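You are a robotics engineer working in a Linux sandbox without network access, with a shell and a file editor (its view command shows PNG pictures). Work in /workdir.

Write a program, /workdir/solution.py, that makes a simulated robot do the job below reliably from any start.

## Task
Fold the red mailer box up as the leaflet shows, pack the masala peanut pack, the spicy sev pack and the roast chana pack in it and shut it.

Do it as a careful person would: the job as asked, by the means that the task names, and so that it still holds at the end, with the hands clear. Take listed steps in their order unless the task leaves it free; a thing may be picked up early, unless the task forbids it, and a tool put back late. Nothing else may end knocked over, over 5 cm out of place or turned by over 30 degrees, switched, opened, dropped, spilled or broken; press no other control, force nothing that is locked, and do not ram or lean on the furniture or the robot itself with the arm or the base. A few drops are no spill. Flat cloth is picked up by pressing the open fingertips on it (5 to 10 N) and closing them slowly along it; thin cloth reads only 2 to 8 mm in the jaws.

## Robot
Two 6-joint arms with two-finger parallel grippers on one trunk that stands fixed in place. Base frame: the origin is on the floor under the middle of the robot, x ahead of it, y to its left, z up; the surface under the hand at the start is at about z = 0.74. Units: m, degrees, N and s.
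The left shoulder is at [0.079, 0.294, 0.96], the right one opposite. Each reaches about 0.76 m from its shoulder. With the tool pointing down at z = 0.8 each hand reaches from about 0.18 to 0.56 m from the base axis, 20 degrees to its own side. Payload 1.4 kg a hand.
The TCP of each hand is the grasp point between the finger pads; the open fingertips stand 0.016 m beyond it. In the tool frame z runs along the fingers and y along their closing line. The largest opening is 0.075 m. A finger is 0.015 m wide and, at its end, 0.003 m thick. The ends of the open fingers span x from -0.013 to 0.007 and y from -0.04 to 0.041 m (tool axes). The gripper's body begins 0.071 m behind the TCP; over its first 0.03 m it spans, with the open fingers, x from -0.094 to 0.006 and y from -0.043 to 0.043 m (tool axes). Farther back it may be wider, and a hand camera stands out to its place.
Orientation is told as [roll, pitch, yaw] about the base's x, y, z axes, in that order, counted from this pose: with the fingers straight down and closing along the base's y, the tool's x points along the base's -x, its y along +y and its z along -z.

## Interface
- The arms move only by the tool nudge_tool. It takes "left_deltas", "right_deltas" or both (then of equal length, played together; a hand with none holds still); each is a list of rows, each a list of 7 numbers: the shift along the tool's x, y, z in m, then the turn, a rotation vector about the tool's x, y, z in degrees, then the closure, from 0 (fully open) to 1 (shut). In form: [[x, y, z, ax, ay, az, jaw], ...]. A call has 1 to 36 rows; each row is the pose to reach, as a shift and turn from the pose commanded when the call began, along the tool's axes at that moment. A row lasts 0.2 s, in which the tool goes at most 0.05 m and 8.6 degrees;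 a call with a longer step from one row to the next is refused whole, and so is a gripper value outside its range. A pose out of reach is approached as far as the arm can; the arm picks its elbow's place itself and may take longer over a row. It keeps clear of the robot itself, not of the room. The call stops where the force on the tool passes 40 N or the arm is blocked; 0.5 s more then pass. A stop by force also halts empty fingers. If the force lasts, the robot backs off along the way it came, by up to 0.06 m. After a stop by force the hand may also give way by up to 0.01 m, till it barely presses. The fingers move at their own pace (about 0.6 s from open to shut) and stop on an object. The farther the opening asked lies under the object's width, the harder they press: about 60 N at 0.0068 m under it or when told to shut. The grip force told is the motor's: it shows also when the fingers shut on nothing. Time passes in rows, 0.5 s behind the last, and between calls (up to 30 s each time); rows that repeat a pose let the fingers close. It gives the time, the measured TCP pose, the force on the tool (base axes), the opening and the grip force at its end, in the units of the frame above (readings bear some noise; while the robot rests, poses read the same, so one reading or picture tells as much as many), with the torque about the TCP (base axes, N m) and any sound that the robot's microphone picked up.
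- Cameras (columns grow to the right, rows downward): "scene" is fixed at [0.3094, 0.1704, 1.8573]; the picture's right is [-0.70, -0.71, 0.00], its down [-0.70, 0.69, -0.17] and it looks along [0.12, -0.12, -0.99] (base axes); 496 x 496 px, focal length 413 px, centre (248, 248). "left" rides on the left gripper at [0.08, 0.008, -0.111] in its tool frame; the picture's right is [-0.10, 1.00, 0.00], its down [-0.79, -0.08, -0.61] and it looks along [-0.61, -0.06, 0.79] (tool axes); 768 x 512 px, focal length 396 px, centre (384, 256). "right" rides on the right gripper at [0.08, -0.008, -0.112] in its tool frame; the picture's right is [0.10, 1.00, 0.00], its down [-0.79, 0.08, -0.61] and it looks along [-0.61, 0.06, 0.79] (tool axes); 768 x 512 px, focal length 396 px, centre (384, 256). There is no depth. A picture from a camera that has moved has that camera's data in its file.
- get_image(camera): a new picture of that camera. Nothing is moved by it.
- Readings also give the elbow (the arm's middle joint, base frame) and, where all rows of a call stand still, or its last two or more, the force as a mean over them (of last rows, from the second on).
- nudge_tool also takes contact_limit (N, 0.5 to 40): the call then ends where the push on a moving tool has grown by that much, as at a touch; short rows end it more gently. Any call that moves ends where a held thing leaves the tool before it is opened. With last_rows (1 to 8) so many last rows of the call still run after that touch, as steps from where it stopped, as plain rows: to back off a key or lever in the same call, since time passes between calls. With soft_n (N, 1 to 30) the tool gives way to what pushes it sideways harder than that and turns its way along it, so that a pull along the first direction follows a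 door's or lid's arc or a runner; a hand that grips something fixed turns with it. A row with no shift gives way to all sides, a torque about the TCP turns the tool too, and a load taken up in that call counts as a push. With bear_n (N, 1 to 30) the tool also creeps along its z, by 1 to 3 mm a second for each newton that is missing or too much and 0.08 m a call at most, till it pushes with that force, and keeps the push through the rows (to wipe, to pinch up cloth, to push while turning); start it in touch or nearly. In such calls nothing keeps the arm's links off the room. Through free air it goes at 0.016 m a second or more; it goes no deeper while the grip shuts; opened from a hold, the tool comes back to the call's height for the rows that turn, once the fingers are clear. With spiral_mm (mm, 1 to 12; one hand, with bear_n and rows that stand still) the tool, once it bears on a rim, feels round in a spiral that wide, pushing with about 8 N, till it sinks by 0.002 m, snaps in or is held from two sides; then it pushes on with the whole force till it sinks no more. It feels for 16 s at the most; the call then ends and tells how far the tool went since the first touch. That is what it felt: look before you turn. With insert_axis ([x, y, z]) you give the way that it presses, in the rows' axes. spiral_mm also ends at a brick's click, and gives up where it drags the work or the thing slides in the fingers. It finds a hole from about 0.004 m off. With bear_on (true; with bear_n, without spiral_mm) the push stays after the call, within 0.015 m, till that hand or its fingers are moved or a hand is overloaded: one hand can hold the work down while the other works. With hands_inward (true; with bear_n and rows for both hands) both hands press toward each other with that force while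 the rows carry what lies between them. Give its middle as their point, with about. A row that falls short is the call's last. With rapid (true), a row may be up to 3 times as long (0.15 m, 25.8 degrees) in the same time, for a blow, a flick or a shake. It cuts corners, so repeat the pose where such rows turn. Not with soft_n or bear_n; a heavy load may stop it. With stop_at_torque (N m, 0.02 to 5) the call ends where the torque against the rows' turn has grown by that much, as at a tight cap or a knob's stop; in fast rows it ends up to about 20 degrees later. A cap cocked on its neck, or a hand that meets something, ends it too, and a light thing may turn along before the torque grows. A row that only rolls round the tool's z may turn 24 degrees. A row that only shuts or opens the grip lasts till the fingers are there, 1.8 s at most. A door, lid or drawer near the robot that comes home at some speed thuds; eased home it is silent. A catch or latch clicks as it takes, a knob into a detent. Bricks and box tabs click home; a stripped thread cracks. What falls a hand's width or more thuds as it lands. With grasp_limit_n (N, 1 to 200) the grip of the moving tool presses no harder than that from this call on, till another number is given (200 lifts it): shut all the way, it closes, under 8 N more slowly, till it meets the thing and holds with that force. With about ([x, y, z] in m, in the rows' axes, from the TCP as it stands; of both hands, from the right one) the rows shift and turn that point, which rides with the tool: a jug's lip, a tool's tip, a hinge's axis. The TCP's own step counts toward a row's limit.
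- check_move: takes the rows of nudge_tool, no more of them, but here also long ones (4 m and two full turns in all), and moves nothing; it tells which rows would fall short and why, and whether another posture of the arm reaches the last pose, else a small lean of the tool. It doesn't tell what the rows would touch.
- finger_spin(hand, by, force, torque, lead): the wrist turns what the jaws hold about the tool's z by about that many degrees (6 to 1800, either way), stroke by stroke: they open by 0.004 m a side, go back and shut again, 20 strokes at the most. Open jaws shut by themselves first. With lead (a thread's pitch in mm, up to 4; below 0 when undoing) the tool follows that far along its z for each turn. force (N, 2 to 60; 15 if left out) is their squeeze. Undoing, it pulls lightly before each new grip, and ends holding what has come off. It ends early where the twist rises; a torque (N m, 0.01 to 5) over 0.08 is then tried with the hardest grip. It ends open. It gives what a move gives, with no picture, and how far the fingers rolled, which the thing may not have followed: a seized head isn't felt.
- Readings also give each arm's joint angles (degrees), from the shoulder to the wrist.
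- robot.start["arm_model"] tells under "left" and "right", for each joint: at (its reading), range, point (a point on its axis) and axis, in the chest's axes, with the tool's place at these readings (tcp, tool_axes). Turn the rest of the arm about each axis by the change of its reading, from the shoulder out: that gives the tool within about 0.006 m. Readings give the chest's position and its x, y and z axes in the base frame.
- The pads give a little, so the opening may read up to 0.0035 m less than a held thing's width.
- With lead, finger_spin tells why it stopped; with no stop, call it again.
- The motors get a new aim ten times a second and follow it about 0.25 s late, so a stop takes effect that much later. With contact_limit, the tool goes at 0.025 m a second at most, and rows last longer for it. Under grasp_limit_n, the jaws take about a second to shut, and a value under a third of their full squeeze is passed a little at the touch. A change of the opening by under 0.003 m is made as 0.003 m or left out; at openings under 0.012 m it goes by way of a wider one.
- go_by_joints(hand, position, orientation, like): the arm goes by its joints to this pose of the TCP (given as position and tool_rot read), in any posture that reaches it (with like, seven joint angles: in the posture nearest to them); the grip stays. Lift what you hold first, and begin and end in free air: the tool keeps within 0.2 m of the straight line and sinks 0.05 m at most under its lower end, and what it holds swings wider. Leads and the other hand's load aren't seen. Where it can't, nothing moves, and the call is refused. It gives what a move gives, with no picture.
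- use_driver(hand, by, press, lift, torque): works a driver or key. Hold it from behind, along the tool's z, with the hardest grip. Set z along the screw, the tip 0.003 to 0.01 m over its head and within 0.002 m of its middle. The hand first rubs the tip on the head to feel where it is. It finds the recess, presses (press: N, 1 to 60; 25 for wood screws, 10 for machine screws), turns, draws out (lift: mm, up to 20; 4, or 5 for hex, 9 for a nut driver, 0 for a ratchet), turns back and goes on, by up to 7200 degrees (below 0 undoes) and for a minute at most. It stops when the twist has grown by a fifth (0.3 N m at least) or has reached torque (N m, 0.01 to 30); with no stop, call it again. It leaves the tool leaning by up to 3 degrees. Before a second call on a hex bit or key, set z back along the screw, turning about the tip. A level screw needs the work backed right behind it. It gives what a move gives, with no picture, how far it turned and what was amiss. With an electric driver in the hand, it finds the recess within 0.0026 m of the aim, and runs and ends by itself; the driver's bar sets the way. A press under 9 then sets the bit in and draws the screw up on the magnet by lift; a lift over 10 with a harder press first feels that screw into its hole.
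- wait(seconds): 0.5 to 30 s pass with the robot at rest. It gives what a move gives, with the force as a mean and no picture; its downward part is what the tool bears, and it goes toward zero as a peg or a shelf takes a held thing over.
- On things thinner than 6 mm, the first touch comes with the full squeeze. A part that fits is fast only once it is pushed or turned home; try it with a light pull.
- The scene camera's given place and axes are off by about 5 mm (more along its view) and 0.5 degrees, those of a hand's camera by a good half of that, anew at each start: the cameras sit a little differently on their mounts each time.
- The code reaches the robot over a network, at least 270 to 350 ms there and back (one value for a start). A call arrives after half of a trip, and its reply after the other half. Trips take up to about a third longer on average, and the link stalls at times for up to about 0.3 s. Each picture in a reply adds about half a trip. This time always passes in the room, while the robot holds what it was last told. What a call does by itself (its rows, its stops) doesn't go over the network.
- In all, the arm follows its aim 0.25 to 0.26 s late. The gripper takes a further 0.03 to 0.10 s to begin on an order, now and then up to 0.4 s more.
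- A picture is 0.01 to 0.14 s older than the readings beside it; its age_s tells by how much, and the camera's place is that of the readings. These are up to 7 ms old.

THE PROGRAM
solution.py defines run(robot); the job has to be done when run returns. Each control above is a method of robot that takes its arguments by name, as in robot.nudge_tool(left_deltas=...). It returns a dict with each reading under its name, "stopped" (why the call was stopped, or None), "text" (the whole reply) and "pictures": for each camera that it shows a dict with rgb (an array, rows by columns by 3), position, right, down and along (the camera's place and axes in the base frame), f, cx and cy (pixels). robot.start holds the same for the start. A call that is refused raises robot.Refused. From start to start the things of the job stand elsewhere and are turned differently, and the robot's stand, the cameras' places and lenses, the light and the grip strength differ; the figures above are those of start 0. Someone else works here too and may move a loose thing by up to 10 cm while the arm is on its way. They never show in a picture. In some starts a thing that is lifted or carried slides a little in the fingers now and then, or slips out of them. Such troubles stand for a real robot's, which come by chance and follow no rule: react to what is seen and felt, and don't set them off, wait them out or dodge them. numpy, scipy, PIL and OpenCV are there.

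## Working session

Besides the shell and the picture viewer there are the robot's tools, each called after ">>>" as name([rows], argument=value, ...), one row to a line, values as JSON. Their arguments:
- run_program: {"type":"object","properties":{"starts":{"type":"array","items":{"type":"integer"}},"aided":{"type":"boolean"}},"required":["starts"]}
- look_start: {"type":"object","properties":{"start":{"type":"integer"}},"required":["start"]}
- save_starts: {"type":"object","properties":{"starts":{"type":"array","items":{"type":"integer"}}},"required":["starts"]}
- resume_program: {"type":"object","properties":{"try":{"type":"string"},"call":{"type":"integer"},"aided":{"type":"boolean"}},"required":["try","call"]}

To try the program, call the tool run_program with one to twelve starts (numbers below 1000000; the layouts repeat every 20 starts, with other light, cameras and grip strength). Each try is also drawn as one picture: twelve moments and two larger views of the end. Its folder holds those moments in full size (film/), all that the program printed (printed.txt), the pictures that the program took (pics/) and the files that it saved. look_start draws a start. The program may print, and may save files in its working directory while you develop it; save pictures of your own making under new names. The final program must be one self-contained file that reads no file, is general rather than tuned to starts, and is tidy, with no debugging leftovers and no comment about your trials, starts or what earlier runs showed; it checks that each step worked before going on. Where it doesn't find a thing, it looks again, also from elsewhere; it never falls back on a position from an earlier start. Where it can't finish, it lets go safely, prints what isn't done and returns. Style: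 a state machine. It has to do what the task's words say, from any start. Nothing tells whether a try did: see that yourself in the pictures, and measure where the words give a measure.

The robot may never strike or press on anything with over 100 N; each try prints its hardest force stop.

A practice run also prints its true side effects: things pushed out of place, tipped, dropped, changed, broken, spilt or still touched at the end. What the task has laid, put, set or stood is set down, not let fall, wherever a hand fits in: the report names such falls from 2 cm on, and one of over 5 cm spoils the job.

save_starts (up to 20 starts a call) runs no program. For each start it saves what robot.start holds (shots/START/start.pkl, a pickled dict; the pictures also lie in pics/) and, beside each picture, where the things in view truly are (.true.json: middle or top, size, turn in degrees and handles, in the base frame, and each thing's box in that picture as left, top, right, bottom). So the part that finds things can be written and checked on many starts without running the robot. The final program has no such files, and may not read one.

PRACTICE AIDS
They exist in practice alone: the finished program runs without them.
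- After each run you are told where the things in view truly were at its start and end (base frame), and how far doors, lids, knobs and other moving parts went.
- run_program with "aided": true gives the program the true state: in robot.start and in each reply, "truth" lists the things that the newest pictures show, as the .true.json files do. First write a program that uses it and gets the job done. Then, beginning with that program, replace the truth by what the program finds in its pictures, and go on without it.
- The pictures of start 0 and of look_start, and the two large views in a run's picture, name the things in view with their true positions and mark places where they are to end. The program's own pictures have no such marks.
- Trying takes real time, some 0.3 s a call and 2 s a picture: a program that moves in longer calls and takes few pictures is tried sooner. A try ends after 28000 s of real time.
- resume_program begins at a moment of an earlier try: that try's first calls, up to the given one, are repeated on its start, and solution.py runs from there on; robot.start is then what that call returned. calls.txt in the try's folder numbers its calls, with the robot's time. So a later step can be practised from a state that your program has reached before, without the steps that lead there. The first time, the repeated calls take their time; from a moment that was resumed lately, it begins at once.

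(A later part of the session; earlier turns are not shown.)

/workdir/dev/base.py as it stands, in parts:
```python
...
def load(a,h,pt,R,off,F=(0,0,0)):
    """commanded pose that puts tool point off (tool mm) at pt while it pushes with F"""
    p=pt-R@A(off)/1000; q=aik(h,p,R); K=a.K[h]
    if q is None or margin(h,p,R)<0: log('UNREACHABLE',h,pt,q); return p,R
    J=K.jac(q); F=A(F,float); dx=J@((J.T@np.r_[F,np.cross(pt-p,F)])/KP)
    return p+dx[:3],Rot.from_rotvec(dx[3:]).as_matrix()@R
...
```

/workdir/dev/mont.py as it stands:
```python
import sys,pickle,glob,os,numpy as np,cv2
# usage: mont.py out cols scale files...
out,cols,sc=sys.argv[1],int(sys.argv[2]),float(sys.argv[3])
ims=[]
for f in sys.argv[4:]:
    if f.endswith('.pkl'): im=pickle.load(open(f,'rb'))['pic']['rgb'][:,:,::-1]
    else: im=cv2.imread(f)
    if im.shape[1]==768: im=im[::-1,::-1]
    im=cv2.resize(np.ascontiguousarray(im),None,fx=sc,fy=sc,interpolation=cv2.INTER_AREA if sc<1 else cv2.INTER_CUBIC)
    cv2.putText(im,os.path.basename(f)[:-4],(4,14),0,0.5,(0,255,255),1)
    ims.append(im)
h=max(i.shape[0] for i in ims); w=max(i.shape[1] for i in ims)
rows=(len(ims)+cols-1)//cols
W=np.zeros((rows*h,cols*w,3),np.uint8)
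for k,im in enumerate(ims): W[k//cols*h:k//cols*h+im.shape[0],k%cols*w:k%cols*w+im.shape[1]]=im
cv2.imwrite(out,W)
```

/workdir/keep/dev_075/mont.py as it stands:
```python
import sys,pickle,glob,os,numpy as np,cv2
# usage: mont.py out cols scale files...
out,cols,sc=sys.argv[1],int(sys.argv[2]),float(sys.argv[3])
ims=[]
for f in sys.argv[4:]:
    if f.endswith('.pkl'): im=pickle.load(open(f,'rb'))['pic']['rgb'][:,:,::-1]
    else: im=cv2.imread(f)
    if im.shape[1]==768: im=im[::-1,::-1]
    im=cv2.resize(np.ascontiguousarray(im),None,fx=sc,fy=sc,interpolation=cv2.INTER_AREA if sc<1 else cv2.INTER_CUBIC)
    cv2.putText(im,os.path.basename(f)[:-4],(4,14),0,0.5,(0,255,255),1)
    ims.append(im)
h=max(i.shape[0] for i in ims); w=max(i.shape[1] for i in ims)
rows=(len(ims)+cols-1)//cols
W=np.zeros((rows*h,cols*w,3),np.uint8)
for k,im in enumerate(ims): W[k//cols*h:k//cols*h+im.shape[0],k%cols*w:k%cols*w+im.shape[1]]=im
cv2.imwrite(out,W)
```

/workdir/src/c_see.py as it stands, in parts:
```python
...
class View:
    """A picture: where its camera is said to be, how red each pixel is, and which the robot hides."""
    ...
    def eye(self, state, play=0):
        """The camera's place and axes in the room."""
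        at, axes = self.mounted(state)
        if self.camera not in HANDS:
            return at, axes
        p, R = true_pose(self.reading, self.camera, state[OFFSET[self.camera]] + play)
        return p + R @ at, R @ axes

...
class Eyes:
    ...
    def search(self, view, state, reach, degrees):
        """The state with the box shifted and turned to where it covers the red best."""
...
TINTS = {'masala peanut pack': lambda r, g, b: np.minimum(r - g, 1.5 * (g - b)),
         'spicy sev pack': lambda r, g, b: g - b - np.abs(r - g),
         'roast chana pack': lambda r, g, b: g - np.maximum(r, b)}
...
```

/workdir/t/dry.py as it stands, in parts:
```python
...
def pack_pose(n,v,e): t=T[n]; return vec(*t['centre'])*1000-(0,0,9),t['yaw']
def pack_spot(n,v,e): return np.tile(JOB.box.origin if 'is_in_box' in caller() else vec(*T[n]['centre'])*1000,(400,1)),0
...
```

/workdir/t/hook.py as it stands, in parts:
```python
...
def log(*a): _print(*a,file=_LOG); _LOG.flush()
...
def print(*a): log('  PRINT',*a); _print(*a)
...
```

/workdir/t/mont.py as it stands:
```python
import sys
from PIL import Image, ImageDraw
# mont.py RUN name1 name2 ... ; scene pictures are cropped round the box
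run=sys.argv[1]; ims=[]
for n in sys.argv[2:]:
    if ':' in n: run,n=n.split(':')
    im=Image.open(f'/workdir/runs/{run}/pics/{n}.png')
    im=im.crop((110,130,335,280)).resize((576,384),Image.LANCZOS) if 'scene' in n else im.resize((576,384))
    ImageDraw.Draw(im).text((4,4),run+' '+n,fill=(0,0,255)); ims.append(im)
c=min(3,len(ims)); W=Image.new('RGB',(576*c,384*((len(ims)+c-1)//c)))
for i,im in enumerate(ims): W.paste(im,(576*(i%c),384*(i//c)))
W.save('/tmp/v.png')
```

>>> run_program(starts=[44,54,56], aided=true)

```text
start 44: the program ran to its end; ended at 465 s after 266 calls; force stops 0; side effects: none; picture: runs/113_start44/film.png
truly, at the start (base frame, m): red mailer box middle [0.435, 0.221, 0.741], turned -56.0 degrees; masala peanut pack middle [0.404, -0.216, 0.757], turned -70.0 degrees; red mailer box inside top [0.438, 0.223, 0.743], turned -56.0 degrees; spicy sev pack middle [0.474, -0.187, 0.757], turned -67.0 degrees; roast chana pack middle [0.544, -0.157, 0.757], turned -64.0 degrees; red mailer box front wall middle [0.361, 0.171, 0.741], turned to 0.0 degrees (shut 90.0, open 0.0); red mailer box right front ear middle [0.426, 0.077, 0.741], turned to -0.0 degrees (shut 90.0, open 0.0); red mailer box left front ear middle [0.298, 0.267, 0.741], turned to -0.0 degrees (shut 90.0, open 0.0); red mailer box right outer wall middle [0.505, 0.117, 0.741], turned to -0.0 degrees (shut 90.0, open 0.0); red mailer box left outer wall middle [0.364, 0.326, 0.741], turned to -0.0 degrees (shut 90.0, open 0.0); red mailer box right wall top middle [0.525, 0.087, 0.741], turned to 0.0 degrees (shut 90.0, open 0.0); red mailer box back wall middle [0.508, 0.271, 0.741], turned to -0.0 degrees (shut 90.0, open 0.0); red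 mailer box left wall top middle [0.344, 0.355, 0.741], turned to 0.0 degrees (shut 90.0, open 0.0); red mailer box right back ear middle [0.572, 0.175, 0.741], turned to 0.0 degrees (shut 90.0, open 0.0); red mailer box right inner wall middle [0.545, 0.058, 0.741], turned to 0.0 degrees (shut 90.0, open 0.0); red mailer box left back ear middle [0.443, 0.365, 0.741], turned to 0.0 degrees (shut 90.0, open 0.0)
truly, at the end (base frame, m): red mailer box middle [0.415, 0.192, 0.741], turned -77.0 degrees; masala peanut pack middle [0.404, -0.216, 0.757], turned -70.0 degrees; red mailer box inside top [0.419, 0.193, 0.743], turned -77.0 degrees; spicy sev pack middle [0.474, -0.187, 0.757], turned -67.0 degrees; roast chana pack middle [0.544, -0.157, 0.757], turned -64.0 degrees; red mailer box left lid wing middle [0.48, 0.316, 0.851], turned to -0.1 degrees (shut 90.0, open 0.0); red mailer box left wall top middle [0.394, 0.28, 0.807], turned to 80.3 degrees (shut 90.0, open 0.0); red mailer box left back ear middle [0.426, 0.287, 0.774], turned to 89.5 degrees (shut 90.0, open 0.0); red mailer box left outer wall middle [0.394, 0.283, 0.774], turned to 89.6 degrees (shut 90.0, open 0.0); pack tray middle [0.474, -0.187, 0.747], turned -67.0 degrees; red mailer box left inner wall middle [0.395, 0.276, 0.776], turned to 99.0 degrees (shut 90.0, open 0.0); red mailer box tuck flap middle [0.554, 0.225, 0.917], turned to -1.3 degrees (shut 90.0, open 0.0); red mailer box lid middle [0.505, 0.213, 0.851], turned to -34.3 degrees (shut 90.0, open 0.0); red mailer box back wall middle [0.472, 0.205, 0.774], turned to 87.8 degrees (shut 90.0, open 0.0); red mailer box right inner wall middle [0.461, 0.0, 0.744], turned to 1.2 degrees (shut 90.0, open 0.0); red mailer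 box front wall middle [0.359, 0.178, 0.774], turned to 87.5 degrees (shut 90.0, open 0.0)
truly, parts that move: red mailer box front wall turns from 90 (shut) to 0 (open) degrees: 0 at the start, 0 to 150.7 on the way, 87.5 at the end; red mailer box right front ear turns from 90 (shut) to 0 (open) degrees: -0 at the start, -40.1 to 0.1 on the way, -18.4 at the end; red mailer box left front ear turns from 90 (shut) to 0 (open) degrees: -0 at the start, -40.1 to 162.2 on the way, 89.5 at the end; red mailer box right outer wall turns from 90 (shut) to 0 (open) degrees: -0 at the start, -0 to 7.6 on the way, 0.5 at the end; red mailer box left outer wall turns from 90 (shut) to 0 (open) degrees: -0 at the start, -0 to 90.3 on the way, 89.6 at the end; red mailer box right wall top turns from 90 (shut) to 0 (open) degrees: 0 at the start, 0 to 2 on the way, 1.2 at the end; red mailer box back wall turns from 90 (shut) to 0 (open) degrees: -0 at the start, -0 to 159.8 on the way, 87.8 at the end; red mailer box left wall top turns from 90 (shut) to 0 (open) degrees: 0 at the start, 0 to 90.6 on the way, 80.3 at the end

start 54: the program ran to its end; ended at 433 s after 234 calls; force stops 0; side effects: none; picture: runs/113_start54/film.png
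truly, at the start (base frame, m): red mailer box middle [0.382, 0.169, 0.741], turned -104.0 degrees; masala peanut pack middle [0.342, -0.178, 0.757], turned -101.0 degrees; red mailer box inside top [0.386, 0.168, 0.743], turned -104.0 degrees; spicy sev pack middle [0.417, -0.188, 0.757], turned -98.0 degrees; roast chana pack middle [0.493, -0.198, 0.757], turned -95.0 degrees; red mailer box front wall middle [0.296, 0.191, 0.741], turned to 0.0 degrees (shut 90.0, open 0.0); red mailer box back wall middle [0.469, 0.148, 0.741], turned to -0.0 degrees (shut 90.0, open 0.0); red mailer box right outer wall middle [0.352, 0.047, 0.741], turned to -0.0 degrees (shut 90.0, open 0.0); red mailer box left outer wall middle [0.413, 0.292, 0.741], turned to -0.0 degrees (shut 90.0, open 0.0); red mailer box right front ear middle [0.269, 0.079, 0.741], turned to -0.0 degrees (shut 90.0, open 0.0); red mailer box left front ear middle [0.325, 0.302, 0.741], turned to -0.0 degrees (shut 90.0, open 0.0); red mailer box right back ear middle [0.439, 0.037, 0.741], turned to 0.0 degrees (shut 90.0, open 0.0); red mailer box right inner wall middle [0.335, -0.022, 0.741], turned to 0.0 degrees (shut 90.0, open 0.0); red mailer box left back ear middle [0.495, 0.26, 0.741], turned to 0.0 degrees (shut 90.0, open 0.0); red mailer box right wall top middle [0.343, 0.012, 0.741], turned to 0.0 degrees (shut 90.0, open 0.0); red mailer box left wall top middle [0.421, 0.326, 0.741], turned to 0.0 degrees (shut 90.0, open 0.0)
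truly, at the end (base frame, m): red mailer box middle [0.412, 0.18, 0.741], turned -78.0 degrees; masala peanut pack middle [0.342, -0.178, 0.757], turned -101.0 degrees; red mailer box inside top [0.416, 0.181, 0.743], turned -78.0 degrees; spicy sev pack middle [0.417, -0.188, 0.757], turned -98.0 degrees; roast chana pack middle [0.493, -0.198, 0.757], turned -95.0 degrees; red mailer box left lid wing middle [0.481, 0.303, 0.85], turned to 0.2 degrees (shut 90.0, open 0.0); red mailer box left wall top middle [0.394, 0.268, 0.807], turned to 80.1 degrees (shut 90.0, open 0.0); pack tray middle [0.417, -0.188, 0.747], turned -98.0 degrees; red mailer box left back ear middle [0.426, 0.275, 0.773], turned to 89.5 degrees (shut 90.0, open 0.0); red mailer box left outer wall middle [0.393, 0.271, 0.774], turned to 89.6 degrees (shut 90.0, open 0.0); red mailer box left inner wall middle [0.395, 0.265, 0.776], turned to 99.2 degrees (shut 90.0, open 0.0); red mailer box tuck flap middle [0.554, 0.21, 0.915], turned to -1.3 degrees (shut 90.0, open 0.0); red mailer box lid middle [0.503, 0.199, 0.85], turned to -36.1 degrees (shut 90.0, open 0.0); red mailer box back wall middle [0.469, 0.192, 0.774], turned to 88.0 degrees (shut 90.0, open 0.0); red mailer box right inner wall middle [0.453, -0.013, 0.743], turned to 1.2 degrees (shut 90.0, open 0.0); red mailer box front wall middle [0.356, 0.168, 0.774], turned to 88.2 degrees (shut 90.0, open 0.0)
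truly, parts that move: red mailer box front wall turns from 90 (shut) to 0 (open) degrees: 0 at the start, 0 to 160.8 on the way, 88.2 at the end; red mailer box back wall turns from 90 (shut) to 0 (open) degrees: -0 at the start, -0 to 158.1 on the way, 88 at the end; red mailer box right outer wall turns from 90 (shut) to 0 (open) degrees: -0 at the start, -0 to 7.9 on the way, 0.3 at the end; red mailer box left outer wall turns from 90 (shut) to 0 (open) degrees: -0 at the start, -0 to 90.4 on the way, 89.6 at the end; red mailer box right front ear turns from 90 (shut) to 0 (open) degrees: -0 at the start, -76.6 to 0.1 on the way, -22.9 at the end; red mailer box left front ear turns from 90 (shut) to 0 (open) degrees: -0 at the start, -76.6 to 160.9 on the way, 89.5 at the end; red mailer box right back ear turns from 90 (shut) to 0 (open) degrees: 0 at the start, -68.6 to 0.1 on the way, -35.4 at the end; red mailer box right inner wall turns from 90 (shut) to 0 (open) degrees: 0 at the start, 0 to 1.8 on the way, 1.2 at the end

start 56: the program ran to its end; ended at 291 s after 149 calls; force stops 0; side effects: none; picture: runs/113_start56/film.png
truly, at the start (base frame, m): red mailer box middle [0.371, 0.199, 0.741], turned -117.0 degrees; masala peanut pack middle [0.368, -0.134, 0.757], turned -118.0 degrees; red mailer box inside top [0.375, 0.197, 0.743], turned -117.0 degrees; spicy sev pack middle [0.437, -0.166, 0.757], turned -115.0 degrees; roast chana pack middle [0.506, -0.198, 0.757], turned -112.0 degrees; red mailer box front wall middle [0.292, 0.239, 0.741], turned to 0.0 degrees (shut 90.0, open 0.0); red mailer box back wall middle [0.45, 0.158, 0.741], turned to -0.0 degrees (shut 90.0, open 0.0); red mailer box right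 outer wall middle [0.313, 0.087, 0.741], turned to -0.0 degrees (shut 90.0, open 0.0); red mailer box right front ear middle [0.241, 0.137, 0.741], turned to -0.0 degrees (shut 90.0, open 0.0); red mailer box left outer wall middle [0.429, 0.311, 0.741], turned to -0.0 degrees (shut 90.0, open 0.0); red mailer box left front ear middle [0.346, 0.341, 0.741], turned to -0.0 degrees (shut 90.0, open 0.0); red mailer box right back ear middle [0.396, 0.056, 0.741], turned to 0.0 degrees (shut 90.0, open 0.0); red mailer box right wall top middle [0.297, 0.055, 0.741], turned to 0.0 degrees (shut 90.0, open 0.0); red mailer box left back ear middle [0.502, 0.261, 0.741], turned to 0.0 degrees (shut 90.0, open 0.0); red mailer box left wall top middle [0.446, 0.342, 0.741], turned to 0.0 degrees (shut 90.0, open 0.0); red mailer box right inner wall middle [0.281, 0.023, 0.741], turned to 0.0 degrees (shut 90.0, open 0.0)
truly, at the end (base frame, m): red mailer box middle [0.421, 0.117, 0.742], turned -1.0 degrees; masala peanut pack middle [0.368, -0.134, 0.757], turned -118.0 degrees; red mailer box inside top [0.421, 0.121, 0.743], turned -1.0 degrees; spicy sev pack middle [0.437, -0.166, 0.757], turned -115.0 degrees; roast chana pack middle [0.506, -0.198, 0.757], turned -112.0 degrees; red mailer box tuck flap middle [0.423, 0.245, 0.93], turned to -1.1 degrees (shut 90.0, open 0.0); pack tray middle [0.437, -0.166, 0.747], turned -115.0 degrees; red mailer box lid middle [0.423, 0.208, 0.855], turned to -16.7 degrees (shut 90.0, open 0.0); red mailer box left lid wing middle [0.317, 0.21, 0.855], turned to 0.1 degrees (shut 90.0, open 0.0); red mailer box right lid wing middle [0.529, 0.206, 0.855], turned to 0.1 degrees (shut 90.0, open 0.0); red mailer box back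 wall middle [0.422, 0.179, 0.774], turned to 80.9 degrees (shut 90.0, open 0.0); red mailer box left back ear middle [0.308, 0.186, 0.771], turned to -12.5 degrees (shut 90.0, open 0.0); red mailer box left front ear middle [0.306, 0.046, 0.769], turned to -19.6 degrees (shut 90.0, open 0.0); red mailer box right back ear middle [0.537, 0.182, 0.771], turned to -12.5 degrees (shut 90.0, open 0.0); red mailer box front wall middle [0.42, 0.052, 0.772], turned to 73.7 degrees (shut 90.0, open 0.0); red mailer box right front ear middle [0.533, 0.042, 0.769], turned to -19.6 degrees (shut 90.0, open 0.0)
truly, parts that move: red mailer box front wall turns from 90 (shut) to 0 (open) degrees: 0 at the start, 0 to 160.9 on the way, 73.7 at the end; red mailer box back wall turns from 90 (shut) to 0 (open) degrees: -0 at the start, -0 to 147 on the way, 80.9 at the end; red mailer box right outer wall turns from 90 (shut) to 0 (open) degrees: -0 at the start, -0 to 0.9 on the way, 0 at the end; red mailer box right front ear turns from 90 (shut) to 0 (open) degrees: -0 at the start, -76.5 to 0.3 on the way, -19.6 at the end; red mailer box left outer wall turns from 90 (shut) to 0 (open) degrees: -0 at the start, -0 to 0.8 on the way, 0 at the end; red mailer box left front ear turns from 90 (shut) to 0 (open) degrees: -0 at the start, -76.5 to 0.1 on the way, -19.6 at the end; red mailer box right back ear turns from 90 (shut) to 0 (open) degrees: 0 at the start, -28.3 to 0.1 on the way, -12.5 at the end; red mailer box right wall top turns from 90 (shut) to 0 (open) degrees: 0 at the start, 0 to 0.2 on the way, 0.1 at the end
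Not done: fold the back wall, close the left side, lock the left side, close the right side, lock the right side, fold the right wing, fold the left wing, fold the tuck flap, crease the tuck flap, pack the masala peanut pack, pack the spicy sev pack, pack the roast chana pack, shut the lid
```

```bash
cd /workdir; f(){ awk '/straighten_walls/{p=1} p' runs/$1/log.txt | grep -v " r at" | sed -E 's/ (Rfe|Rbe|Ro|Rt|Ri|lid|tuck|Lw|Rw)-?[0-9]+//g; s/ (roll_side|seat_tabs|lean|close_side):[0-9]+\/[a-z_]+:[0-9]+/ /; s/\[ */[/g; s/  +/ /g' | cut -c1-130; }; f 113_start44 | head -100
```

```text
s #181 straighten_walls:477/close_side:542 l at[91 150 46] e[1 0 1] w0
m #182 straighten_walls:478/close_side:542 l at[66 84 37] e[6 8 1] w0
 SEE #183 straighten_walls:478/close_side:542 [420. 191. 12. 0.] Lbe81 front82 Lfe84 back92
m #184 straighten_walls:479/close_side:542 l at[42 189 67] e[2 -1 -3] w0
 SEE #185 straighten_walls:479/close_side:542 [421. 191. 11. 0.] front82 Lbe81 Lfe84 back85
 SEE #187 straighten_walls:480/close_side:542 [421. 191. 11. 0.] front86 Lbe81 back85 Lfe84
s #188 l at[18 275 69] e[-2 0 -1] w0
 SEE #190 [419. 190. 13. 11.] front87 back85 Lfe84
m #191 l at[0 208 30] e[0 3 -2] w0
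 SEE #192 [419. 190. 13. 11.] front87 back85 Lfe84 Lbe81
 SEE #194 [418. 191. 13. 0.] Li6 front86 Lt7 Lo13 Lfe84 Lbe81 back84
m #195 l at[0 82 119] e[0 -4 1] w75
 SEE #196 [418. 191. 13. 0.] Li6 Lt7 front86 Lo90 Lfe90 Lbe90 back82
m #197 l at[-1 44 85] e[-1 -1 0] w75
 SEE #198 [418. 191. 13. 0.] Lt61 Li13 front86 Lo90 Lfe90 Lbe90 back82
m #199 l at[0 48 51] e[-8 4 -1] w72
 SEE #200 [418. 191. 13. 0.] Lt82 Li36 Lo90 Lfe90 Lbe90 front86 back83
m #201 l at[9 66 13] e[1 0 2] w32
 SEE #202 [418. 191. 13. 0.] Li72 Lo90 Lfe90 Lbe90 Lt91 front86 back84
m #203 l at[9 83 14] e[1 -2 4] w8
 SEE #204 [418. 191. 13. 0.] Lo90 Li111 Lfe90 Lbe90 Lt69 front86 back84
m #205 l at[10 87 14] e[2 -2 2] w8
 SEE #206 [418. 191. 13. 0.] Lo90 Li111 Lfe90 Lbe90 Lt69 front86 back84
j #207 l (22.4,) w22.5
m #208 l at[6 87 29] e[-2 -3 -3] w20
 SEE #209 [418. 191. 13. 0.] Li100 Lo89 Lt71 Lfe89 Lbe89 front86 back84
j #210 pinch:148/seat_tabs:523 l (0, 5) w12.3
m #211 l at[4 84 28] e[-2 -2 -1] w12
 SEE #212 [418. 191. 13. 0.] Li105 Lo90 Lt70 Lfe90 Lbe90 front86 back84
m #213 l at[3 84 25] e[-2 -1 -2] w12
 SEE #214 [418. 191. 13. 0.] Li106 Lo90 Lt70 Lfe90 Lbe90 front86 back84
m #215 l at[0 84 19] e[-3 0 -6] w12
 SEE #216 [418. 191. 13. 0.] Li106 Lo90 Lfe90 Lt70 Lbe90 front86 back84
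m #217 l at[3 84 21] e[4 0 2] w12
 SEE #218 [418. 191. 13. 0.] Li108 Lo90 Lfe90 Lt69 Lbe90 front86 back84
j #219 l (18,) w17.7
m #220 l at[4 84 28] e[-4 -5 -4] w18
 SEE #221 [418. 191. 13. 0.] Li99 Lo89 Lt70 Lfe89 Lbe89 front86 back84
j #222 pinch:148/seat_tabs:523 l (0, 3) w12.3
m #223 l at[2 84 26] e[-2 -2 -2] w12
 SEE #224 [418. 191. 13. 0.] Li105 Lo90 Lt70 Lfe90 Lbe90 front86 back84
m #225 l at[-1 84 22] e[-3 0 -4] w13
 SEE #226 [418. 191. 13. 0.] Li106 Lo90 Lfe90 Lt70 Lbe90 front86 back84
m #227 l at[-13 84 8] e[-12 0 -14] w12
 SEE #228 [417. 192. 14. 0.] Lo90 Lfe90 Li108 Lt70 Lbe90 front87 back84
m #229 l at[-16 85 6] e[-3 1 -2] w12
 SEE #230 [417. 192. 14. 0.] Lfe90 Lo90 Li108 Lt70 Lbe90 front87 back84
j #231 l (18,) w18.0
m #232 l at[7 90 30] e[-1 0 -2] w18
 SEE #233 [417. 192. 14. 0.] Li107 Lo90 Lt70 Lfe90 Lbe90 front87 back84
j #234 pinch:148/seat_tabs:523 l (0, 7) w8.7
m #235 l at[5 88 29] e[-2 -1 -1] w9
 SEE #236 [417. 192. 14. 0.] Li110 Lo90 Lt70 Lbe90 Lfe90 front87 back84
m #237 l at[4 86 28] e[-1 -1 -1] w9
 SEE #238 [417. 192. 14. 0.] Li110 Lo90 Lt70 Lbe90 Lfe90 front87 back84
m #239 l at[2 86 26] e[-2 -1 -1] w9
 SEE #240 [417. 192. 14. 0.] Li109 Lo90 Lt71 Lbe90 Lfe90 front87 back84
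m #241 l at[6 87 30] e[4 1 4] w9
 SEE #242 [417. 192. 14. 0.] Li109 Lo90 Lt71 Lbe90 Lfe90 front87 back84
j #243 l (18,) w17.7
m #244 l at[7 89 32] e[-1 0 0] w18
 SEE #245 [417. 192. 14. 0.] Li109 Lo90 Lt69 Lbe90 Lfe90 front87 back84
j #246 pinch:148/seat_tabs:523 l (0, 5) w9.3
m #247 l at[5 88 30] e[-1 -1 -1] w9
 SEE #248 [417. 192. 14. 0.] Li109 Lo90 Lt71 Lfe90 Lbe90 front87 back84
m #249 l at[3 86 28] e[-2 -1 -2] w9
 SEE #250 [416. 192. 14. 0.] Li100 Lo90 Lt80 Lfe90 Lbe90 front87 back84
m #251 l at[-5 87 16] e[-8 0 -12] w9
 SEE #252 [416. 192. 14. 0.] Lo90 Li100 Lfe90 Lt81 Lbe90 front87 back88
m #253 l at[-1 87 18] e[4 0 2] w9
 SEE #254 [416. 192. 14. 0.] Lo90 Li100 Lfe90 Lt81 Lbe90 front87 back88
j #255 l (18,) w18.3
j #256 l (55,) w55.5
m #257 l at[7 89 108] e[-1 -1 -2] w56
 SEE #258 [416. 192. 14. 0.] Lt80 front87 Li99 Lo90 Lbe90 Lfe90 back88
 SEE #260 [415. 192. 13. 0.] Lt80 front87 Li99 Lo90 Lbe90 Lfe90 back88
j #261 let_go:153/close_side:548 r (30,) w29.4
s #263 park:114/inspect:117 l at[40 247 205] e[1 0 0] w75
L #266 inspect:119 slr 0.94 [406 189 13] d[-8.7 -2.7 -0. ] Lt86(80) Li94(99)
== 5 lock the left side #266 t464 real608
STOP
t464 real608 calls266 off [-0.3 -0.1 0.3 1.9 -1.3 2.4] [-0.9 1. 0. 4. -0.8 -3.1]
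```

```bash
cd /workdir; awk '/^== 3/{p=1} p' runs/113_start56/log.txt | cut -c1-170
```

```text
== 3 fold the back wall #119 t226 real241
s #120 fold_back:406 l at[325  19  57] e[ 0 -1  1] w75
s #121 hover:126/fold_back:407 r at[-18   2  97] e[0 2 2] w0
L #123 confirm:122/hover:127 sr 0.90 [404 124  92] d[-15.6  -1.    1.3] tilt13.0 Lt0 Li-1
s #124 press:132/fold_back:409 r at[-18   0  50] e[0 0 3] w0
m #125 press:135/fold_back:409 r at[-18   0   6] e[0 0 8] w0
m #126 press:138/fold_back:409 r at[-19   2   5] e[ 0  1 -1] w0
m #127 press:138/fold_back:409 r at[-22   4   2] e[-3  3 -4] w0
m #128 fold_back:412 r at[-33   8  -4] e[-14   7  -9] w0
L #130 fold_back:413 sl 0.91 0.92 0.92 [402 118  90] d[-16.5   4.4   1.2] front66~4 Lfe-15~10 Lt0 Li-1 Rfe-16(-13)
m #131 fold_back:418 l at[228  20  18] e[0 0 0] w75
m #132 raise_lid:346/fold_back:419 l at[ -2  19 177] e[ 1 -1  2] w75
m #133 fold_back:420 l at[243  22 162] e[2 2 0] w75
m #134 fold_back:421 l at[103  13  42] e[ 1 -7  5] w0
m #135 drive:291/overfold:303 l at[35 22 40] e[ 6  2 -5] w0
m #136 overfold:305/fold_back:422 l at[28 23 39] e[  6   3 -11] w0
m #137 overfold:305/fold_back:422 l at[22 24 35] e[  6   4 -10] w0
m #138 overfold:305/fold_back:422 l at[17 25 30] e[ 7  5 -9] w0
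m #139 overfold:305/fold_back:422 l at[14 27 24] e[ 9  7 -7] w0
m #140 overfold:305/fold_back:422 l at[14 33 15] e[ 11  13 -10] w0
m #141 overfold:308/fold_back:422 l at[129  22  79] e[-1  2 -4] w0
m #142 fold_back:423 r at[-29   3  -1] e[-15   4  -6] w0
m #143 fold_back:424 r at[-24  -1   4] e[-11   0  -1] w0
m #144 lift:142/fold_back:425 r at[-27  -1  99] e[-3  0 -5] w0
s #145 fold_back:426 l at[259  19 131] e[-1 -1  1] w0
s #146 park:114/inspect:117 l at[321  12 202] e[-1  1 -3] w75
s #146 park:114/inspect:117 r at[-331   72  205] e[ 2 -2  0] w74
L #149 inspect:119 slr 0.97 0.98 0.90 [405 121  90] d[-16.3   3.5   1.4] front72 back81 lid-18 Lfe-17(-20) Lbe-17(-12) Lw1 Lt0 Li-0 Rfe-15(-20) Rbe-15(-12)
  PRINT Not done: fold the back wall, close the left side, lock the left side, close the right side, lock the right side, fold the right wing, fold the left wing, fold th
END
t290 real313 calls149 off [-1.   1.4 -0.3  6.5 -1.   2.4] [ 0.3 -0.9  1.   0.2 -0.7  0.9]
```

```bash
cd /workdir; cat > t/seat.py <<'E'
import sys,glob,re
for n in sys.argv[1:]:
  for f in sorted(glob.glob(f'/workdir/runs/{n}_start*/log.txt')):
    out='';last=None
    for l in open(f):
        if l.startswith('== 6'): out+='\n      R '
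        if 'seat_tabs' in l or 'press_side' in l or 'tighten' in l:
            if l.startswith('j') and ('(0,' in l): out+=' P'+re.search(r'\(0, ([\d.]+)\) w([\d.]+)',l).expand(r'\1:\2')
            elif l.startswith('m') and 'lean' in l and 'seat' in l: out+=' '+re.search(r'at\[(.*?)\]',l)[1].split()[2]
            elif l.startswith('  !') and 'click' in l: out+=' '+('p' if 'press_side' in l and 'seat' not in l else '')+'C'*l.count('click')
    print(f.split('/')[3][:3],f.split('/')[3][9:],'L',out)
E
python t/seat.py 111 113; grep -h "click" runs/111_start40/log.txt | cut -c1-200
```

```text
111 40 L  CC P5:8.7 29
      R  P5:9.0 27 26 CC 25 28
111 41 L  P5:13.3 28 27 26 27 P3:9.3 31 CC 23 24
      R  P5:14.6 22 11 2 7 P3:14.3 22 5 1 7 P7:8.7 23 CC 14 16
111 42 L  CC P5:8.7 29
      R  P5:8.7 25 24 21 25 P3:9.0 32 30 CC 29 32
111 43 L 
      R  CC P5:9.0 28
111 49 L  P5:10.0 29 24 CC 5 8
      R  P5:8.8 27 25 23 28 CC P3:9.0 35
111 50 L  P5:10.0 28 24 16 17 P3:9.7 29 CC 23 25
      R  P5:16.2 24 18 4 8 P3:14.3 23 18 4 7 P7:8.6 25 CC 24 26
111 51 L  CC P5:9.3 29
      R  P5:13.6 25 15 4 8 P3:11.6 23 6 3 7 P7:9.3 CC 23 24
111 52 L  P5:9.9 30 24 15 15 P3:8.6 30 CC 23 23
      R  P5:15.3 20 14 4 7 P3:15.1 23 6 2 7 P7:8.6 24 CC 22 24
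113 44 L  P5:12.3 28 25 19 21 P3:12.3 26 22 8 6 P7:8.7 29 28 26 30 P5:9.3 30 28 16 18
113 54 L  P5:9.9 27 23 CC 4 9
113 56 L 
  ! 200 pinch:148/seat_tabs:522 {'heard': 'click, click'}
  ! 261 lean:145/seat_tabs:525 {'heard': 'click, click'}
```

```bash
cd /workdir; cat > t/bk.py <<'E'
import sys,glob,re,math
for n in sys.argv[1:]:
  for f in sorted(glob.glob(f'/workdir/runs/{n}_start*/log.txt')):
    A=[];P=[];seen='';rb=[]
    L=open(f).read().split('\n'); st=None
    for l in L:
        if l.startswith('== '): st=l.split()[1]
        m=re.search(r'at\[(.*?)\]',l)
        if m: x,y,z=map(float,m[1].split())
        if st=='2' and re.match(r'm #\d+ press:',l) and ' l at' in l: P.append(int(z))
        if st=='3' and re.match(r'm #\d+ overfold:30[0-9]/fold_back',l) and x<60:
            A.append(round(math.degrees(math.atan2(z-1.35,x-56.4)+4/math.hypot(x-56.4,z-1.35))))
        if st=='3' and l.startswith('L') and 'inspect' in l: seen=' '.join(re.findall(r'(?:back|lid|front)-?\d+(?:\(-?\d+\))?',l))
    print(f.split('/')[3],P,A,seen)
E
python t/bk.py 104 111 113; awk '$1>170 && $1<215' runs/112_start56/calls.txt | awk '{printf "%s:%s%s ",$1,$2,substr($4,1,2)}'
```

```text
104_start21 [7, 5, 1] [138, 145, 153, 165] front71 back83 lid-35
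104_start24 [7, 5, -1] [135, 145, 153, 159, 168] front71(67) back87 lid-40
104_start25 [9, 6, 0] [136, 145, 152, 165] front74 back85 lid-38(-40)
104_start26 [8, 5, 0] [135, 144, 152, 159, 167] front72 back85 lid-39
104_start27 [8, 5, 0] [136, 145, 153, 162, 170] front75 back85 lid-39
104_start28 [8, 5, 0] [138, 146, 153, 162, 169] front72 back85 lid-38
104_start29 [7, 5, -1] [136, 145, 152, 161, 169] front73 back84(86) lid-38(-41)
104_start39 [7, 4, -1] [136, 145, 152, 162, 170] front74 back86 lid-39
111_start40 [8, 6, 1] [133, 141, 149, 154, 168] front75 back85(88) lid-39(-42)
111_start41 [8, 5, 2] [139, 146, 154, 164] front67 back85 lid-40
111_start42 [8, 6, 0] [134, 143, 150, 158, 170] front75 back86 lid-40
111_start43 [9, 6, 0] [135, 145, 151, 159, 168] front73 back84(86) lid-37(-40)
111_start49 [8, 5, 0] [137, 145, 151, 162, 169] front70 back85 lid-39(-41)
111_start50 [8, 4, -2] [136, 145, 152, 160, 168] front73 back85 lid-40
111_start51 [8, 4, -2] [135, 145, 152, 159, 168] front75 back85(87) lid-37(-40)
111_start52 [8, 6, 2] [141, 150, 157, 169] front71 back89 lid-45(-43)
113_start44 [7, 4, -1] [137, 146, 153, 161, 169] front70 back84 lid-34(-36)
113_start54 [5, 3, -4] [134, 143, 151, 158, 169] front75 back88 lid-41(-39)
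113_start56 [7, 3, -4] [132, 140, 149, 157, 167] front72 back81 lid-18
171:344.3nu 172:349.2nu 173:352.1nu 174:354.6nu 175:355.0ge 176:355.5ge 177:365.1nu 178:366.7nu 179:370.6nu 180:373.1nu 181:374.6nu 182:374.9ge 183:375.5ge 184:382.6nu 185:385.1nu 186:388.1nu 187:389.1nu 188:390.6nu 189:393.2nu 190:395.2nu 191:397.9nu 192:400.8nu 193:402.9nu 194:405.5nu 195:408.2nu 196:409.3go 197:410.6nu 198:411.7go 199:413.0nu 200:415.2nu 201:418.2nu 202:421.5nu 203:421.9ge 204:422.4ge 205:422.9ge 206:441.8nu 207:442.2ge 208:442.7ge 209:445.7nu 210:449.1nu 211:451.8nu 212:455.1nu 213:457.5nu 214:460.4nu 
```

```bash
cd /workdir; ls runs/112_start48/pics | grep png | tail -42 | sed 's/.png//' | tr '\n' ' '
```

```text
370_scene 371_right 391_scene 392_left 393_right 395_scene 396_right 410_scene 411_left 412_right 414_scene 415_right 422_scene 423_left 424_right 426_scene 428_right 430_right 441_scene 442_left 443_right 445_right 447_scene 449_right 451_right 460_scene 461_left 462_right 464_right 466_scene 468_right 470_right 478_scene 479_left 480_right 482_right 484_scene 486_right 488_right 497_scene 498_left 499_right 
```

```bash
cd /workdir; python t/mont.py 112_start48 430_right 449_right 451_right 468_right 470_right 488_right; python -c "
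from PIL import Image
im=Image.open('/tmp/v.png'); im.resize((1380,614)).save('/tmp/v.png')"
```

```text
(no output)
```

View /tmp/v.png

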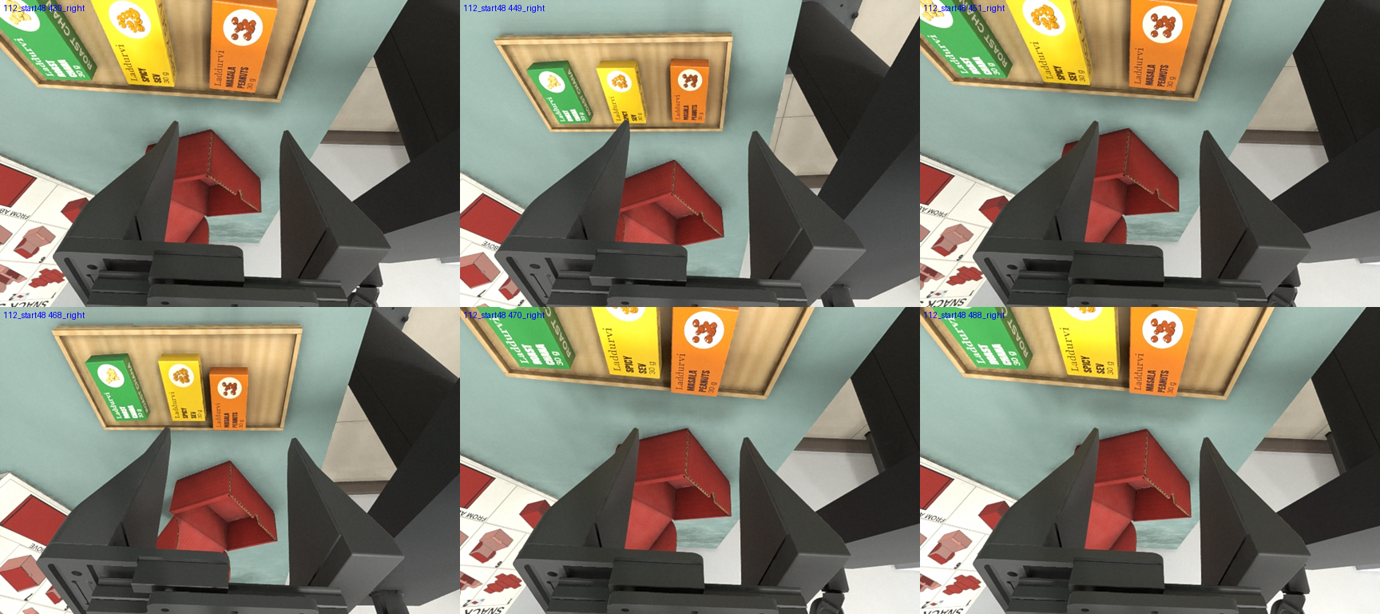

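```bash
cd /workdir; cat > /tmp/p.py <<'E'
import json,sys,numpy as np,cv2
from PIL import Image
exec(''.join(open(f'/workdir/src/{n}.py').read() for n in ('a_arms','b_box','c_see','d_job')))
np.set_printoptions(precision=1,suppress=True)
for k in (428,430,449,451,468,470,486,488):
    f=f'/workdir/runs/112_start48/pics/{k}_right'
    p=json.load(open(f+'.json')); p['rgb']=np.array(Image.open(f+'.png').convert('RGB'))
    v=View('scene',p,{}); m=(v.rgb.max(2)<95)&(v.red<0.2); m[:185]=0
    v.hidden=cv2.dilate(cv2.morphologyEx(m.astype(np.uint8),cv2.MORPH_OPEN,np.ones((5,5))),np.ones((15,15)))
    e=v.eye(np.zeros(30))
    print(k,[ (lambda r,s:(None if r is None else (r[0].round().tolist(),round(r[1]%180)),len(s[0]),int(s[1].sum())))(pack_pose(n,v,e),pack_spot(n,v,e)) for n in list(TINTS)[:2]])
E
python /tmp/p.py
```

```text
428 [(([365.0, -173.0, 747.0], 84), 3418, 0), (([446.0, -174.0, 746.0], 87), 3093, 147)]
430 [(None, 3232, 98), (None, 2991, 101)]
449 [(([362.0, -174.0, 747.0], 85), 3469, 0), (([447.0, -171.0, 746.0], 89), 2998, 115)]
451 [(None, 3199, 78), (None, 2998, 78)]
468 [(([390.0, -159.0, 746.0], 87), 3351, 123), (None, 3419, 61)]
470 [(None, 3099, 66), (None, 2537, 62)]
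486 [(([391.0, -160.0, 746.0], 87), 3355, 111), (None, 3379, 51)]
488 [(None, 3001, 51), (None, 2553, 61)]
```

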